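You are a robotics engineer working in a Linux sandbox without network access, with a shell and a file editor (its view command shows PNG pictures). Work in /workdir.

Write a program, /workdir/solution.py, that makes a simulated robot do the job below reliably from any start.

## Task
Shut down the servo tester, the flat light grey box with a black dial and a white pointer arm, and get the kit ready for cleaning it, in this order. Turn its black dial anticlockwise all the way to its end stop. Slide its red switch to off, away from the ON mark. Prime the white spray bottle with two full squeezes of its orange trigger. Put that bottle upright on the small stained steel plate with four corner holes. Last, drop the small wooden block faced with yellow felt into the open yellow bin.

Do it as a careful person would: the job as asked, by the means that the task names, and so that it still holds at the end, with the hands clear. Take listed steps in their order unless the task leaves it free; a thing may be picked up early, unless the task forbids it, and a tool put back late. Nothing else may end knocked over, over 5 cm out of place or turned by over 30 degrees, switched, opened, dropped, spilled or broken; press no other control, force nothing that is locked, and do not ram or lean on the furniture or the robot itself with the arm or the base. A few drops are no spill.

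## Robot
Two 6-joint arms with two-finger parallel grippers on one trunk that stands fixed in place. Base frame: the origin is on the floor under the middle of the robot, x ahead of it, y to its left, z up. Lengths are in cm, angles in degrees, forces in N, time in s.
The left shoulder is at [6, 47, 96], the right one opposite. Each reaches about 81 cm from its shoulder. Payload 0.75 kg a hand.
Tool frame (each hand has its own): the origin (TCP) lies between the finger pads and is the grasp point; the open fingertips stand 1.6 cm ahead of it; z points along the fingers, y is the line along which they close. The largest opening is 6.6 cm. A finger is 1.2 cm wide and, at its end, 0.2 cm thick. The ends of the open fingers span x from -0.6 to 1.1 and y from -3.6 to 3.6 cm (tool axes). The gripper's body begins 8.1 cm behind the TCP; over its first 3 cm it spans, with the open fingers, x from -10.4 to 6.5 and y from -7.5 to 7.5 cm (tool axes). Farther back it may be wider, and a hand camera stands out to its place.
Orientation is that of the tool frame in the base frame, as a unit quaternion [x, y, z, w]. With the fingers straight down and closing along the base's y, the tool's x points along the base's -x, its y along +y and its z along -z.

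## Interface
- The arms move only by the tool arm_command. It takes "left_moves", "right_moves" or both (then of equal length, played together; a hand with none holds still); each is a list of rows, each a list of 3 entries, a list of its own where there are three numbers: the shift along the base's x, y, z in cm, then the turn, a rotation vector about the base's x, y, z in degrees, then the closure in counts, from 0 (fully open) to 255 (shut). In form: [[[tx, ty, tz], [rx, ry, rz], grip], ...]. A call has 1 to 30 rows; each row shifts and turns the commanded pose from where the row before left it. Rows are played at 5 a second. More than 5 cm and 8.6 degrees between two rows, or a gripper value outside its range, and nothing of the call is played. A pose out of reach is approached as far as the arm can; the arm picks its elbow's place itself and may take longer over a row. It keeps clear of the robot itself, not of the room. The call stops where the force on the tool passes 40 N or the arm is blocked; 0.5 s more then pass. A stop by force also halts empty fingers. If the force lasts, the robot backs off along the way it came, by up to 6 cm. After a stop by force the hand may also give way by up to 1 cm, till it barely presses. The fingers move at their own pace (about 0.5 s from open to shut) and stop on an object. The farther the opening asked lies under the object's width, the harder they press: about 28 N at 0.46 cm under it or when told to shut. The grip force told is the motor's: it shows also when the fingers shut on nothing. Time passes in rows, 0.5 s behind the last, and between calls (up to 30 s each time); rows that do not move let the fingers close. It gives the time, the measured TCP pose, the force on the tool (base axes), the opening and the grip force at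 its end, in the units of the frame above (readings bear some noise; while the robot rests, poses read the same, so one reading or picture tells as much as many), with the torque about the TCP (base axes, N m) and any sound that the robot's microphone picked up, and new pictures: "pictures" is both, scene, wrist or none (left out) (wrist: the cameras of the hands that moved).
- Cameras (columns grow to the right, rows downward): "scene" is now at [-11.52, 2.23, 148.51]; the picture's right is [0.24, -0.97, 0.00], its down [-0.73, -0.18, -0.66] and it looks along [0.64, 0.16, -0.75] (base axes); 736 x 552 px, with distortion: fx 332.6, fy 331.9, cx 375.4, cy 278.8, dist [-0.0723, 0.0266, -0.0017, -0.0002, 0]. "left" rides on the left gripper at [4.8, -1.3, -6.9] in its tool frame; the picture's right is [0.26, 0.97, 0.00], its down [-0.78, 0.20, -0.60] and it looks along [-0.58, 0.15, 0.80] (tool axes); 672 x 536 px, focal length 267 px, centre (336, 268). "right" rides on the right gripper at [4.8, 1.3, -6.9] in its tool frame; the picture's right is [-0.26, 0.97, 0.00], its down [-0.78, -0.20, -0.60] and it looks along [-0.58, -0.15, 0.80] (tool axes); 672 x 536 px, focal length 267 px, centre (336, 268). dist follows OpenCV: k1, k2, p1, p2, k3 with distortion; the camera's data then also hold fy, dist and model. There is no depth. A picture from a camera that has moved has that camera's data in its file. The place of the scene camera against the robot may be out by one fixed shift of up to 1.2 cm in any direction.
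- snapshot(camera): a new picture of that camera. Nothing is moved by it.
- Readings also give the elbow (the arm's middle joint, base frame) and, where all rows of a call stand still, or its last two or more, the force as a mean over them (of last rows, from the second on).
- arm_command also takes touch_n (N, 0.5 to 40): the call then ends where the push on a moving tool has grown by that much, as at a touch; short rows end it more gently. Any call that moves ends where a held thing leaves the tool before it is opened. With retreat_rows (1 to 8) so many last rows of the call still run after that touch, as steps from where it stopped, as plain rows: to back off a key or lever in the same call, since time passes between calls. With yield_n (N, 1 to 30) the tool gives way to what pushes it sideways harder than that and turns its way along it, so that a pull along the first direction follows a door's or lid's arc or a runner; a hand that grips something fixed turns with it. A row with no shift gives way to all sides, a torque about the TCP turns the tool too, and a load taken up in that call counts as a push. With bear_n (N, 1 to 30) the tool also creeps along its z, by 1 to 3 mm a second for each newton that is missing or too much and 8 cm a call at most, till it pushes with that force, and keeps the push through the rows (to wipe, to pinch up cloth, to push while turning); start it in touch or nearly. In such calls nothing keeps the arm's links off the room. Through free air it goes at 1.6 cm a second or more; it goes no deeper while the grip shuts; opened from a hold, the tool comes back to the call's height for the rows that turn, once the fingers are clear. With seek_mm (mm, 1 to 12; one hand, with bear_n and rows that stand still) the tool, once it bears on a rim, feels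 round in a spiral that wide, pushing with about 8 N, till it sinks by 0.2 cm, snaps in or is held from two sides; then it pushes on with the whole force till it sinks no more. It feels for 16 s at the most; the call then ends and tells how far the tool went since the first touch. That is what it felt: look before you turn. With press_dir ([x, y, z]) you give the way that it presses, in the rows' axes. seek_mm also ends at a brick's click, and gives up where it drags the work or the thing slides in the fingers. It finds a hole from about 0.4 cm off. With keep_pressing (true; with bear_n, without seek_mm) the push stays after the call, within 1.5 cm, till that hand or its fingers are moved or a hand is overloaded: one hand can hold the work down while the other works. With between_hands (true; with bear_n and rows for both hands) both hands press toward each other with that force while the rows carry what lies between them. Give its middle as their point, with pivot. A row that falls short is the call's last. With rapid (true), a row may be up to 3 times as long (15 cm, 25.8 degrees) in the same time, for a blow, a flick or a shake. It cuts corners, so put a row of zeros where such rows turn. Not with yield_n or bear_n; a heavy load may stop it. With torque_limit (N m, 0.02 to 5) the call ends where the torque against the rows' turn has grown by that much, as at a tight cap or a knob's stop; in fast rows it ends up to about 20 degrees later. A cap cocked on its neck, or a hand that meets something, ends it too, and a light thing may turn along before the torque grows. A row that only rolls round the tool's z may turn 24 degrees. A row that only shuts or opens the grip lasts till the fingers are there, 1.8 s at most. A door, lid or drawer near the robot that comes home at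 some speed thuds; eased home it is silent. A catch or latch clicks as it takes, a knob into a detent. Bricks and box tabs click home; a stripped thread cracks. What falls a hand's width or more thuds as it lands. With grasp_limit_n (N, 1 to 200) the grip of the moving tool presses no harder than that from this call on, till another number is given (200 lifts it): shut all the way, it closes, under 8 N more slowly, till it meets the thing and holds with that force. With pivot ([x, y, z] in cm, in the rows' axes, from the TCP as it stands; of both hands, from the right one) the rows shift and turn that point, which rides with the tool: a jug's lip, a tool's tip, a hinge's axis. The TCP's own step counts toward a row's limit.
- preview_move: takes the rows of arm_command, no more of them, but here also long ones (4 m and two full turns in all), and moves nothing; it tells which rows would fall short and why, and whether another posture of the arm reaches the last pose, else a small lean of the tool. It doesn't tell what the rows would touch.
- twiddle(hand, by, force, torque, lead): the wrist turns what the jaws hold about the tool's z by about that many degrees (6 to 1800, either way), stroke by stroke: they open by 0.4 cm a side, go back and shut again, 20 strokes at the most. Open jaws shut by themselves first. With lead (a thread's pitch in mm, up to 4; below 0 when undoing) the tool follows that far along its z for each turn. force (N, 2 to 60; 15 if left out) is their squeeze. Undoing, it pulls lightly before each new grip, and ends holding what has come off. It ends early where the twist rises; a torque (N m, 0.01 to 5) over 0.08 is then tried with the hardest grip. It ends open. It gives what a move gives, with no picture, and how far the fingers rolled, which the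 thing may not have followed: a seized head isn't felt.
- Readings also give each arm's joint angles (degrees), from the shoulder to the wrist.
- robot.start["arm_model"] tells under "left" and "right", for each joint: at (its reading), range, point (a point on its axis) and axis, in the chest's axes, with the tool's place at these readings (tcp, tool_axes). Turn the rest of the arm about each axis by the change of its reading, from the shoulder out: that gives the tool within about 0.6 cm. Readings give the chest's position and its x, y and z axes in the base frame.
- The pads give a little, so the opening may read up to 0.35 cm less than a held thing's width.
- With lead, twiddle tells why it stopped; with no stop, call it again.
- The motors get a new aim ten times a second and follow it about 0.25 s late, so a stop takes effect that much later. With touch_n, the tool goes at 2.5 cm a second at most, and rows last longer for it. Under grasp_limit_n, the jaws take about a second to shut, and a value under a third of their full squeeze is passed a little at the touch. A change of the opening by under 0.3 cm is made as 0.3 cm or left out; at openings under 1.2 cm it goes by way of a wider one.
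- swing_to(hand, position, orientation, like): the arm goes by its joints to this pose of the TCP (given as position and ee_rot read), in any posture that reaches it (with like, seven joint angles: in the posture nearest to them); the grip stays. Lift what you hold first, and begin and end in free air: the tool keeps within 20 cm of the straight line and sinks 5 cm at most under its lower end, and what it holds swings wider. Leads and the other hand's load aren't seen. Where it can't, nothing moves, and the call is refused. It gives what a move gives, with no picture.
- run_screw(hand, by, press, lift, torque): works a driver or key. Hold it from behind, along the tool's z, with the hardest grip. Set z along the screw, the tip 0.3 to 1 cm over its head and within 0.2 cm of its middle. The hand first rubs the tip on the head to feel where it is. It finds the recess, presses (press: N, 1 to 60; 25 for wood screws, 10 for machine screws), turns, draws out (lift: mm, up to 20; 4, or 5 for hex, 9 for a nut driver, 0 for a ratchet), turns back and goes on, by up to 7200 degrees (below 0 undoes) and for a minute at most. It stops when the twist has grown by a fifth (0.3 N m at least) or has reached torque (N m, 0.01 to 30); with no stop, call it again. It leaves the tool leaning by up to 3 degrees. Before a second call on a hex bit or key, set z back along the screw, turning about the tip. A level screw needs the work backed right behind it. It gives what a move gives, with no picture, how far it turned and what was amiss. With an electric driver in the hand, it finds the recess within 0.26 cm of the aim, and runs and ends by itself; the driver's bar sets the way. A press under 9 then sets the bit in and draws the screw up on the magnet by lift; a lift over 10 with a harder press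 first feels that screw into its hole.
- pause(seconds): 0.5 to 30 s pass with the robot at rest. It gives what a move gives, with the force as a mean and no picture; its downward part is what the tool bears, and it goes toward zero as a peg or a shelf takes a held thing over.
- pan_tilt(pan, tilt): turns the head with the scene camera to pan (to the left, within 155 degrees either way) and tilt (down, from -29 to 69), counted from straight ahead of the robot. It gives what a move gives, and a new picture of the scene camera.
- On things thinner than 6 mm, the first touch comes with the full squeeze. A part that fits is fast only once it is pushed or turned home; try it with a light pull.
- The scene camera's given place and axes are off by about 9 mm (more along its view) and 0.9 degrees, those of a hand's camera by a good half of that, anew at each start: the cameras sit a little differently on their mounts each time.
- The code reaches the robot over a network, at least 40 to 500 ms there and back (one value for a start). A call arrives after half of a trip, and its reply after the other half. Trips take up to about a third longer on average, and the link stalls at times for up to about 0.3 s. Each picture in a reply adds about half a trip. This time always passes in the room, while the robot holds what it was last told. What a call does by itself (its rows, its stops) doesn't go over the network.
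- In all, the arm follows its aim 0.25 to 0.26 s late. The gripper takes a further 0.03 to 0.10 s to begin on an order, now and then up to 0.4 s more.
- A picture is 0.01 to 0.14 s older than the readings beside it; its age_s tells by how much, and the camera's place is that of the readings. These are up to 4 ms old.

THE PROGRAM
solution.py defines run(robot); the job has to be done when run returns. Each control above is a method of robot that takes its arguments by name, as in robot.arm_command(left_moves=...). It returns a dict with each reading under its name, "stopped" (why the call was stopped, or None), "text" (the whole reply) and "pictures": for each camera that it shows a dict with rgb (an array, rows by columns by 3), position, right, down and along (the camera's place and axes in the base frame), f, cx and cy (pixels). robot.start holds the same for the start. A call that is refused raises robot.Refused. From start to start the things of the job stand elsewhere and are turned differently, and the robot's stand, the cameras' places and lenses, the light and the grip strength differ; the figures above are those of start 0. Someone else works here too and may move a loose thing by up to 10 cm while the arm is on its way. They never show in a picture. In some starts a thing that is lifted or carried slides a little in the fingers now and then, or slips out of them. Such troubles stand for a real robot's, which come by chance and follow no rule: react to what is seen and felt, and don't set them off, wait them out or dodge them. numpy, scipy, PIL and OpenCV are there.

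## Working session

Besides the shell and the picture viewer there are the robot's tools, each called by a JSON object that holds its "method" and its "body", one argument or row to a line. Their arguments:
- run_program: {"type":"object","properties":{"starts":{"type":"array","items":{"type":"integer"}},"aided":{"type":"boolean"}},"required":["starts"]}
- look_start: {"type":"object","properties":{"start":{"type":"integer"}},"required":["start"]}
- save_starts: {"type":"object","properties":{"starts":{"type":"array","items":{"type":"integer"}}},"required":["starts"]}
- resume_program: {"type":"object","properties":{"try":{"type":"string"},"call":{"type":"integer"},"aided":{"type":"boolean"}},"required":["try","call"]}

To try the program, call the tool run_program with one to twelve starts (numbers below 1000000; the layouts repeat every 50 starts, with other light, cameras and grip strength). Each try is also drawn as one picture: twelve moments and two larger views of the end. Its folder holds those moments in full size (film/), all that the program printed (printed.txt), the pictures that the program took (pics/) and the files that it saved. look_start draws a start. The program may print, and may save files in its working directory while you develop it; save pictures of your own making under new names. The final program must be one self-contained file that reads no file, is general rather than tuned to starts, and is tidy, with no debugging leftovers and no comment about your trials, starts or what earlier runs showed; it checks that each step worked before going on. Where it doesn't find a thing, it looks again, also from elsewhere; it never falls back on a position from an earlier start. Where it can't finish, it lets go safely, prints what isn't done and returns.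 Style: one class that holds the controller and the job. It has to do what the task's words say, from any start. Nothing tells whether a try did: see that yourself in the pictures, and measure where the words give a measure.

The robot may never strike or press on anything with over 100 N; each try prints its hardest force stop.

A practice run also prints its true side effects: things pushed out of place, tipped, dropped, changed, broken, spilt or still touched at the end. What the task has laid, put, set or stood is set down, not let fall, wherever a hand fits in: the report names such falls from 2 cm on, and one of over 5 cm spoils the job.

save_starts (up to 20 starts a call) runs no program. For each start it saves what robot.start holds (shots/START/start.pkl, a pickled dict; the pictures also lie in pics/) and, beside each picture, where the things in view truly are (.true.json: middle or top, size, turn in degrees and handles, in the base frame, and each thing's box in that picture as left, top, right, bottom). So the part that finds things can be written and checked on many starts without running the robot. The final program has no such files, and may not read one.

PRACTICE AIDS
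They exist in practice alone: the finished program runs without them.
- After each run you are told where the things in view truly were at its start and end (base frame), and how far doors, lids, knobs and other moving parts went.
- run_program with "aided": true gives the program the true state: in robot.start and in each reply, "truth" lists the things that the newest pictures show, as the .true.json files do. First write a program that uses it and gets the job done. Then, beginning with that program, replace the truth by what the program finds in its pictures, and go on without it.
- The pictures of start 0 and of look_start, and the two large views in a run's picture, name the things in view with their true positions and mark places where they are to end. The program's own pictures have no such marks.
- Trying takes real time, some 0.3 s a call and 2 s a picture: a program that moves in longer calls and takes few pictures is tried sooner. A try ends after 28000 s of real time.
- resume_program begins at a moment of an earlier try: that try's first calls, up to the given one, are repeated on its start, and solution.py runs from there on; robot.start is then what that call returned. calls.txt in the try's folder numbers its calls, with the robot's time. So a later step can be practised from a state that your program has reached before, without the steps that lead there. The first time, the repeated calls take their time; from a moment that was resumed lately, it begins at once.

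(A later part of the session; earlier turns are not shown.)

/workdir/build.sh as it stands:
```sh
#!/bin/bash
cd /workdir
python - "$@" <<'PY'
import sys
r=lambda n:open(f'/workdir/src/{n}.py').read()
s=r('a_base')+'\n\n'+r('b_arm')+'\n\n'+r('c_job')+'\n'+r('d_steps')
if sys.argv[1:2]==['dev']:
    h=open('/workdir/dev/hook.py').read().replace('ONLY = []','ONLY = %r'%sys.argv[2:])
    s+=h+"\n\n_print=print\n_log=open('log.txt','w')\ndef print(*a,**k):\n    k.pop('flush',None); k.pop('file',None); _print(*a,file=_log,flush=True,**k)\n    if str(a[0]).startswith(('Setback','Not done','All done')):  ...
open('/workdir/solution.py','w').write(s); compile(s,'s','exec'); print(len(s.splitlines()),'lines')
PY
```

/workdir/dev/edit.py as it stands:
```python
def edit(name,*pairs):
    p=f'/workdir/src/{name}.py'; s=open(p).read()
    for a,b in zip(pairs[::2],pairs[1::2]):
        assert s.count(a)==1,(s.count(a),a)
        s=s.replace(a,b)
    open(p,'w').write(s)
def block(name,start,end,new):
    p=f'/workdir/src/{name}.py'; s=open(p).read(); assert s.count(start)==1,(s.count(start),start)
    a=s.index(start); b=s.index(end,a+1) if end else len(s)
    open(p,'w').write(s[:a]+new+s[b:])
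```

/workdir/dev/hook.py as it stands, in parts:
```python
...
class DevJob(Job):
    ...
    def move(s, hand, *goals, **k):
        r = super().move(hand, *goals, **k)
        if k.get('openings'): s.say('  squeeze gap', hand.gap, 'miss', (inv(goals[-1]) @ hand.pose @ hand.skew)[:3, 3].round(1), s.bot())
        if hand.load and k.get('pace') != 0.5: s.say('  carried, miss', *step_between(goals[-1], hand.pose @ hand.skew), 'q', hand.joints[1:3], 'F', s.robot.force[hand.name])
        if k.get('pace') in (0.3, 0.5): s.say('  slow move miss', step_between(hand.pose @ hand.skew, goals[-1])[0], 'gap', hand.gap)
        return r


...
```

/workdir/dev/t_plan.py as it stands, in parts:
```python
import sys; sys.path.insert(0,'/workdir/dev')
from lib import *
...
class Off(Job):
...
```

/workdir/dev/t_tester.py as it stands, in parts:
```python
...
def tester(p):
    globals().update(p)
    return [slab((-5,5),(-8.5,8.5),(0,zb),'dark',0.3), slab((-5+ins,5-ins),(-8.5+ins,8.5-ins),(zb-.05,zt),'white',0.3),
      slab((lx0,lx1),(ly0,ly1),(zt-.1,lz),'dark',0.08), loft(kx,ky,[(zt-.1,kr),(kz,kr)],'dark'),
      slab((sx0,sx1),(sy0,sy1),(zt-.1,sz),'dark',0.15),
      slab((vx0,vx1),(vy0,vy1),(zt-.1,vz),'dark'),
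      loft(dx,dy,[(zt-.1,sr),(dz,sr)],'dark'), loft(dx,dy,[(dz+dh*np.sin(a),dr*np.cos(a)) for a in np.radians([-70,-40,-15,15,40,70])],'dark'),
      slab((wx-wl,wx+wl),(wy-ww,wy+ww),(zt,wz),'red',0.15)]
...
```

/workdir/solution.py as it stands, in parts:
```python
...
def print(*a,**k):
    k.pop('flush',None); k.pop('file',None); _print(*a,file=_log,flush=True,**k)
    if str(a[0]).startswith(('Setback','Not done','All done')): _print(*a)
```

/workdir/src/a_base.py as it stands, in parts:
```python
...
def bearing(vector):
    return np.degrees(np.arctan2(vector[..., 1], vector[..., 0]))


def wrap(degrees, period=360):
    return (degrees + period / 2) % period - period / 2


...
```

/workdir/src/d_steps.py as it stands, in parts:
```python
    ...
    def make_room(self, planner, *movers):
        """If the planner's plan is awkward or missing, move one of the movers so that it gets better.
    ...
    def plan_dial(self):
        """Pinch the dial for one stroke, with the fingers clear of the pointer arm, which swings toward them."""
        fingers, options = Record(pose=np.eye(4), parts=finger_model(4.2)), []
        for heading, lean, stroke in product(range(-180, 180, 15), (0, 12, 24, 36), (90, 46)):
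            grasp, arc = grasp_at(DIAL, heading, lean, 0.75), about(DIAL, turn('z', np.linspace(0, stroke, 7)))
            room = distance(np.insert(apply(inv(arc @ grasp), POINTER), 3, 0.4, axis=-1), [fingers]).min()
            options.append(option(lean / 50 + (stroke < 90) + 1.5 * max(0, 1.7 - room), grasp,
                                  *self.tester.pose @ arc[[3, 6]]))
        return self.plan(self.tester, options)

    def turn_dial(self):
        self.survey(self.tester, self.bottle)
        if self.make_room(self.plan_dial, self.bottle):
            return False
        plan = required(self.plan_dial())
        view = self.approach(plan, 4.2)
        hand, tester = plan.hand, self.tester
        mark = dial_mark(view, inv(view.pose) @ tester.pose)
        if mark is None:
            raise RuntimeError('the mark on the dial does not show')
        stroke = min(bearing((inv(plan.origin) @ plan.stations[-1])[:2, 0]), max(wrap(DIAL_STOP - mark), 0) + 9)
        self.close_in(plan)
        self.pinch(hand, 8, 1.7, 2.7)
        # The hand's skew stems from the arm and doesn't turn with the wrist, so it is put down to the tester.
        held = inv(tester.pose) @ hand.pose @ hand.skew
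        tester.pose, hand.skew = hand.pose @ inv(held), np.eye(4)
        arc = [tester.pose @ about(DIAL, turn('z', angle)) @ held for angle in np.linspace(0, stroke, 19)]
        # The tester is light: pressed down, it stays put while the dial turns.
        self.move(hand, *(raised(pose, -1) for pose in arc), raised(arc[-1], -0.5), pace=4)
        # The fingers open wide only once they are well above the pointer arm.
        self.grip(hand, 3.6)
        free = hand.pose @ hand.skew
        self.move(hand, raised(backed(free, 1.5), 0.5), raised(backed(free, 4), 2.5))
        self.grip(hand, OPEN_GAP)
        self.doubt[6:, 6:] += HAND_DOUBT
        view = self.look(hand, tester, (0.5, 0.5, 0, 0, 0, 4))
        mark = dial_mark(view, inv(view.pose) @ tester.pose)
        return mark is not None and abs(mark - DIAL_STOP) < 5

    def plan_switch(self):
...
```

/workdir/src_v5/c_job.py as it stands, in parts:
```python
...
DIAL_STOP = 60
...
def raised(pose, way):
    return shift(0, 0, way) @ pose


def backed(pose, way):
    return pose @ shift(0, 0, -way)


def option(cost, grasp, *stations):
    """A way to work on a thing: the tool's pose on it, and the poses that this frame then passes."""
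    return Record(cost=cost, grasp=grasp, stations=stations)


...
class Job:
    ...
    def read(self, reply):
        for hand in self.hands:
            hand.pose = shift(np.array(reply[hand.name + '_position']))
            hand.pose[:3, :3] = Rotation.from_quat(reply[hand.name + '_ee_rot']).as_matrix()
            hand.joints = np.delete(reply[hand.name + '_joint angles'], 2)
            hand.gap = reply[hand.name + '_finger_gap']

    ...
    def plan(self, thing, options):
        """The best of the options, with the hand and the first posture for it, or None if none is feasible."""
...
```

```bash
cd /workdir && python3 - <<'E'
import sys; sys.path.insert(0,'/workdir/dev')
from edit import *
edit('d_steps', """            options.append(option(lean / 50 + (stroke < 90) + 1.5 * max(0, 1.7 - room), grasp,
                                  *self.tester.pose @ arc[[3, 6]]))
""", """            stations = self.tester.pose @ [arc[3], arc[-1], lifted_off(arc[-1] @ grasp, 1) @ inv(grasp)]
            options.append(option(lean / 50 + (stroke < 90) + 1.5 * max(0, 1.7 - room), grasp, *stations))
""", """        free = hand.pose @ hand.skew
        self.move(hand, raised(backed(free, 1.5), 0.5), raised(backed(free, 4), 2.5))
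""", """        self.move(hand, lifted_off(hand.pose @ hand.skew, 1))
""")
edit('d_steps', "lifted_off(arc[-1] @ grasp, 1)", "lifted_off(arc[-1] @ grasp)", "lifted_off(hand.pose @ hand.skew, 1)", "lifted_off(hand.pose @ hand.skew)")
edit('c_job', "def option(cost", '''def lifted_off(pose):
    return raised(backed(pose, 4), 2.5)


def option(cost''')
E
cat > dev/t_dial.py <<'E'
import sys; sys.path.insert(0,'/workdir/dev')
import lib
if sys.argv[1]=='old': lib.source=lambda *names:'\n\n'.join(open(f'/workdir/src_v5/{n}.py').read() for n in names)
from t_plan import *
for n in range(30):
    j=Off(n,0); t=time.time(); j.make_room(j.plan_dial,j.bottle); p=j.plan_dial(); z=p.poses[1][:3,2]
    print(n,*j.out,'%s c%.1f h%.0f l%.0f s%.0f'%(p.hand.name[0],p.cost,bearing(-p.poses[1][:2,0]+z[:2]),np.degrees(np.arccos(-z[2])),bearing((inv(p.origin)@p.stations[-1])[:2,0])),'%.1fs'%(time.time()-t))
E
export OMP_NUM_THREADS=1; python3 dev/t_dial.py old > /tmp/o.txt & python3 dev/t_dial.py new > /tmp/n.txt; wait; paste /tmp/o.txt /tmp/n.txt
```

```text
0 r c0.3 h0 l12 s90 0.1s	0 r c0.8 h-30 l12 s90 0.1s
1 r c1.1 h45 l36 s90 0.3s	1 r c2.3 h-60 l0 s46 0.4s
2 r c0.8 h0 l36 s90 0.1s	2 r c2.4 h-15 l24 s90 0.3s
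3 r c0.0 h-120 l0 s90 0.0s	3 r c0.1 h-120 l0 s90 0.1s
4 r c0.0 h-120 l0 s90 0.0s	4 r c0.0 h-120 l0 s90 0.1s
5 r c2.6 h15 l36 s46 0.1s	5 {bottle r 1.1 h75 62,-14>68,-10} r c2.7 h-30 l36 s46 1.6s
6 r c0.5 h-15 l24 s90 0.0s	6 r c1.4 h-30 l12 s90 0.1s
7 r c0.0 h-120 l0 s90 0.0s	7 r c0.1 h-120 l0 s90 0.1s
8 r c0.0 h-120 l0 s90 0.0s	8 r c0.1 h-120 l0 s90 0.1s
9 r c0.8 h-15 l36 s90 0.0s	9 r c2.0 h-30 l36 s46 0.1s
10 r c0.8 h-15 l36 s90 0.0s	10 r c2.3 h-30 l24 s46 0.1s
11 r c0.1 h-135 l0 s90 0.0s	11 r c0.3 h-60 l12 s90 0.1s
12 r c0.3 h-90 l0 s90 0.1s	12 r c0.4 h-90 l0 s90 0.1s
13 r c1.7 h15 l36 s46 0.1s	13 r c3.6 h15 l36 s46 0.1s
14 r c0.0 h-120 l0 s90 0.0s	14 r c0.0 h75 l0 s90 0.1s
15 r c2.0 h45 l36 s46 0.2s	15 r c4.0 h45 l36 s46 0.2s
16 r c1.8 h30 l36 s46 0.1s	16 r c3.4 h0 l24 s46 0.1s
17 r c0.8 h-15 l36 s90 0.0s	17 r c2.0 h-30 l36 s46 0.1s
18 r c0.7 h0 l36 s90 0.1s	18 r c1.7 h-30 l24 s46 0.1s
19 r c0.6 h-15 l24 s90 0.0s	19 r c1.8 h-15 l24 s90 0.1s
20 r c0.2 h-120 l0 s90 0.1s	20 r c0.3 h-120 l0 s90 0.1s
21 r c0.1 h-135 l0 s90 0.0s	21 r c0.3 h-60 l12 s90 0.1s
22 r c0.8 h-15 l36 s90 0.0s	22 r c2.0 h-30 l36 s46 0.1s
23 r c0.9 h-30 l36 s90 0.0s	23 r c2.1 h-30 l36 s46 0.1s
24 r c0.9 h-30 l36 s90 0.0s	24 r c2.1 h-30 l36 s46 0.1s
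25 r c0.8 h-15 l36 s90 0.0s	25 r c2.0 h-30 l36 s46 0.1s
26 r c0.5 h0 l24 s90 0.1s	26 r c1.3 h-60 l12 s90 0.1s
27 r c0.0 h-120 l0 s90 0.0s	27 r c0.0 h75 l0 s90 0.1s
28 r c0.3 h0 l12 s90 0.0s	28 r c0.8 h-30 l12 s90 0.1s
29 r c2.0 h30 l36 s46 0.1s	29 r c4.1 h30 l36 s46 0.1s
```

```bash
cd /workdir && python3 - <<'E'
import sys; sys.path.insert(0,'/workdir/dev')
from edit import *
edit('d_steps', "(0, 12, 24, 36), (90, 46)):\n            grasp, arc", "(0, 12, 24, 36), (90, 50, 35)):\n            grasp, arc",
"lean / 50 + (stroke < 90) + 1.5 * max(0, 1.7 - room), grasp", "lean / 50 + (90 / stroke - 1) + 1.2 * max(0, 1.6 - room), grasp",
"        stroke = min(bearing((inv(plan.origin) @ plan.stations[-1])[:2, 0]), max(wrap(DIAL_STOP - mark), 0) + 9)\n",
"""        to_stop = max(wrap(DIAL_STOP - mark), 0)
        stroke = min(bearing((inv(plan.origin) @ plan.stations[-1])[:2, 0]), to_stop + 9)
""",
"        return mark is not None and abs(mark - DIAL_STOP) < 5\n", "        return stroke > to_stop + 4 and mark is not None and abs(mark - DIAL_STOP) < 5\n")
E
export OMP_NUM_THREADS=1; python3 dev/t_dial.py new > /tmp/n.txt; paste /tmp/o.txt /tmp/n.txt; sed -n '/^def dial_mark/,/^def switch_travel/p' src/a_base.py
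```

```text
0 r c0.3 h0 l12 s90 0.1s	0 r c0.6 h-30 l12 s90 0.1s
1 r c1.1 h45 l36 s90 0.3s	1 r c2.4 h15 l24 s90 0.6s
2 r c0.8 h0 l36 s90 0.1s	2 r c2.1 h-15 l24 s90 0.3s
3 r c0.0 h-120 l0 s90 0.0s	3 r c0.1 h-120 l0 s90 0.1s
4 r c0.0 h-120 l0 s90 0.0s	4 r c0.0 h-120 l0 s90 0.1s
5 r c2.6 h15 l36 s46 0.1s	5 r c4.3 h15 l36 s50 0.1s
6 r c0.5 h-15 l24 s90 0.0s	6 r c1.2 h-30 l12 s90 0.1s
7 r c0.0 h-120 l0 s90 0.0s	7 r c0.1 h-120 l0 s90 0.1s
8 r c0.0 h-120 l0 s90 0.0s	8 r c0.1 h-120 l0 s90 0.1s
9 r c0.8 h-15 l36 s90 0.0s	9 r c1.9 h-30 l36 s50 0.1s
10 r c0.8 h-15 l36 s90 0.0s	10 r c2.0 h-15 l24 s50 0.1s
11 r c0.1 h-135 l0 s90 0.0s	11 r c0.3 h-60 l12 s90 0.1s
12 r c0.3 h-90 l0 s90 0.1s	12 r c0.3 h-90 l0 s90 0.2s
13 r c1.7 h15 l36 s46 0.1s	13 r c3.0 h15 l36 s50 0.1s
14 r c0.0 h-120 l0 s90 0.0s	14 r c0.0 h75 l0 s90 0.1s
15 r c2.0 h45 l36 s46 0.2s	15 r c3.6 h45 l36 s50 0.3s
16 r c1.8 h30 l36 s46 0.1s	16 r c3.0 h15 l24 s50 0.2s
17 r c0.8 h-15 l36 s90 0.0s	17 r c1.9 h-30 l36 s50 0.1s
18 r c0.7 h0 l36 s90 0.1s	18 r c1.4 h-15 l24 s90 0.2s
19 r c0.6 h-15 l24 s90 0.0s	19 r c1.5 h-15 l24 s90 0.1s
20 r c0.2 h-120 l0 s90 0.1s	20 r c0.3 h-120 l0 s90 0.2s
21 r c0.1 h-135 l0 s90 0.0s	21 r c0.3 h-60 l12 s90 0.1s
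22 r c0.8 h-15 l36 s90 0.0s	22 r c1.9 h-30 l36 s50 0.1s
23 r c0.9 h-30 l36 s90 0.0s	23 r c2.0 h-30 l36 s50 0.1s
24 r c0.9 h-30 l36 s90 0.0s	24 r c2.0 h-30 l36 s50 0.1s
25 r c0.8 h-15 l36 s90 0.0s	25 r c1.9 h-30 l36 s50 0.1s
26 r c0.5 h0 l24 s90 0.1s	26 r c1.1 h-15 l12 s90 0.1s
27 r c0.0 h-120 l0 s90 0.0s	27 r c0.0 h75 l0 s90 0.1s
28 r c0.3 h0 l12 s90 0.0s	28 r c0.6 h-30 l12 s90 0.1s
29 r c2.0 h30 l36 s46 0.1s	29 r c3.4 h15 l24 s50 0.2s
def dial_mark(view, placed):
    """Bearing of the dial's white mark on the tester, or None if it doesn't show."""
    angles, offsets = np.arange(-180, 180, 1.5), np.linspace(-0.24, 0.24, 13)
    stripes = np.array([(r, side, 0) for side in (-0.19, 0, 0.19) for r in np.linspace(0.05, 0.85, 9)])
    marks = np.array([apply(turn('z', angle), stripes) for angle in angles]).reshape(-1, 3)
    centres = np.array([(x, y, 0.55) for x, y in product(offsets, offsets)]) + DIAL
    pixels = project(view, apply(placed, centres[:, None] + marks))
    tone = sample(view.log, pixels).mean(-1).reshape(len(centres), len(angles), 3, -1)
    ridge = (tone[:, :, 1] - np.maximum(tone[:, :, 0], tone[:, :, 2])).mean(-1).max(0)
    return angles[ridge.argmax()] if ridge.max() > 0.25 else None


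def switch_travel(view, placed, rng):
```

```bash
cd /workdir && ./build.sh dev dial switch
```

```text
1639 lines
```

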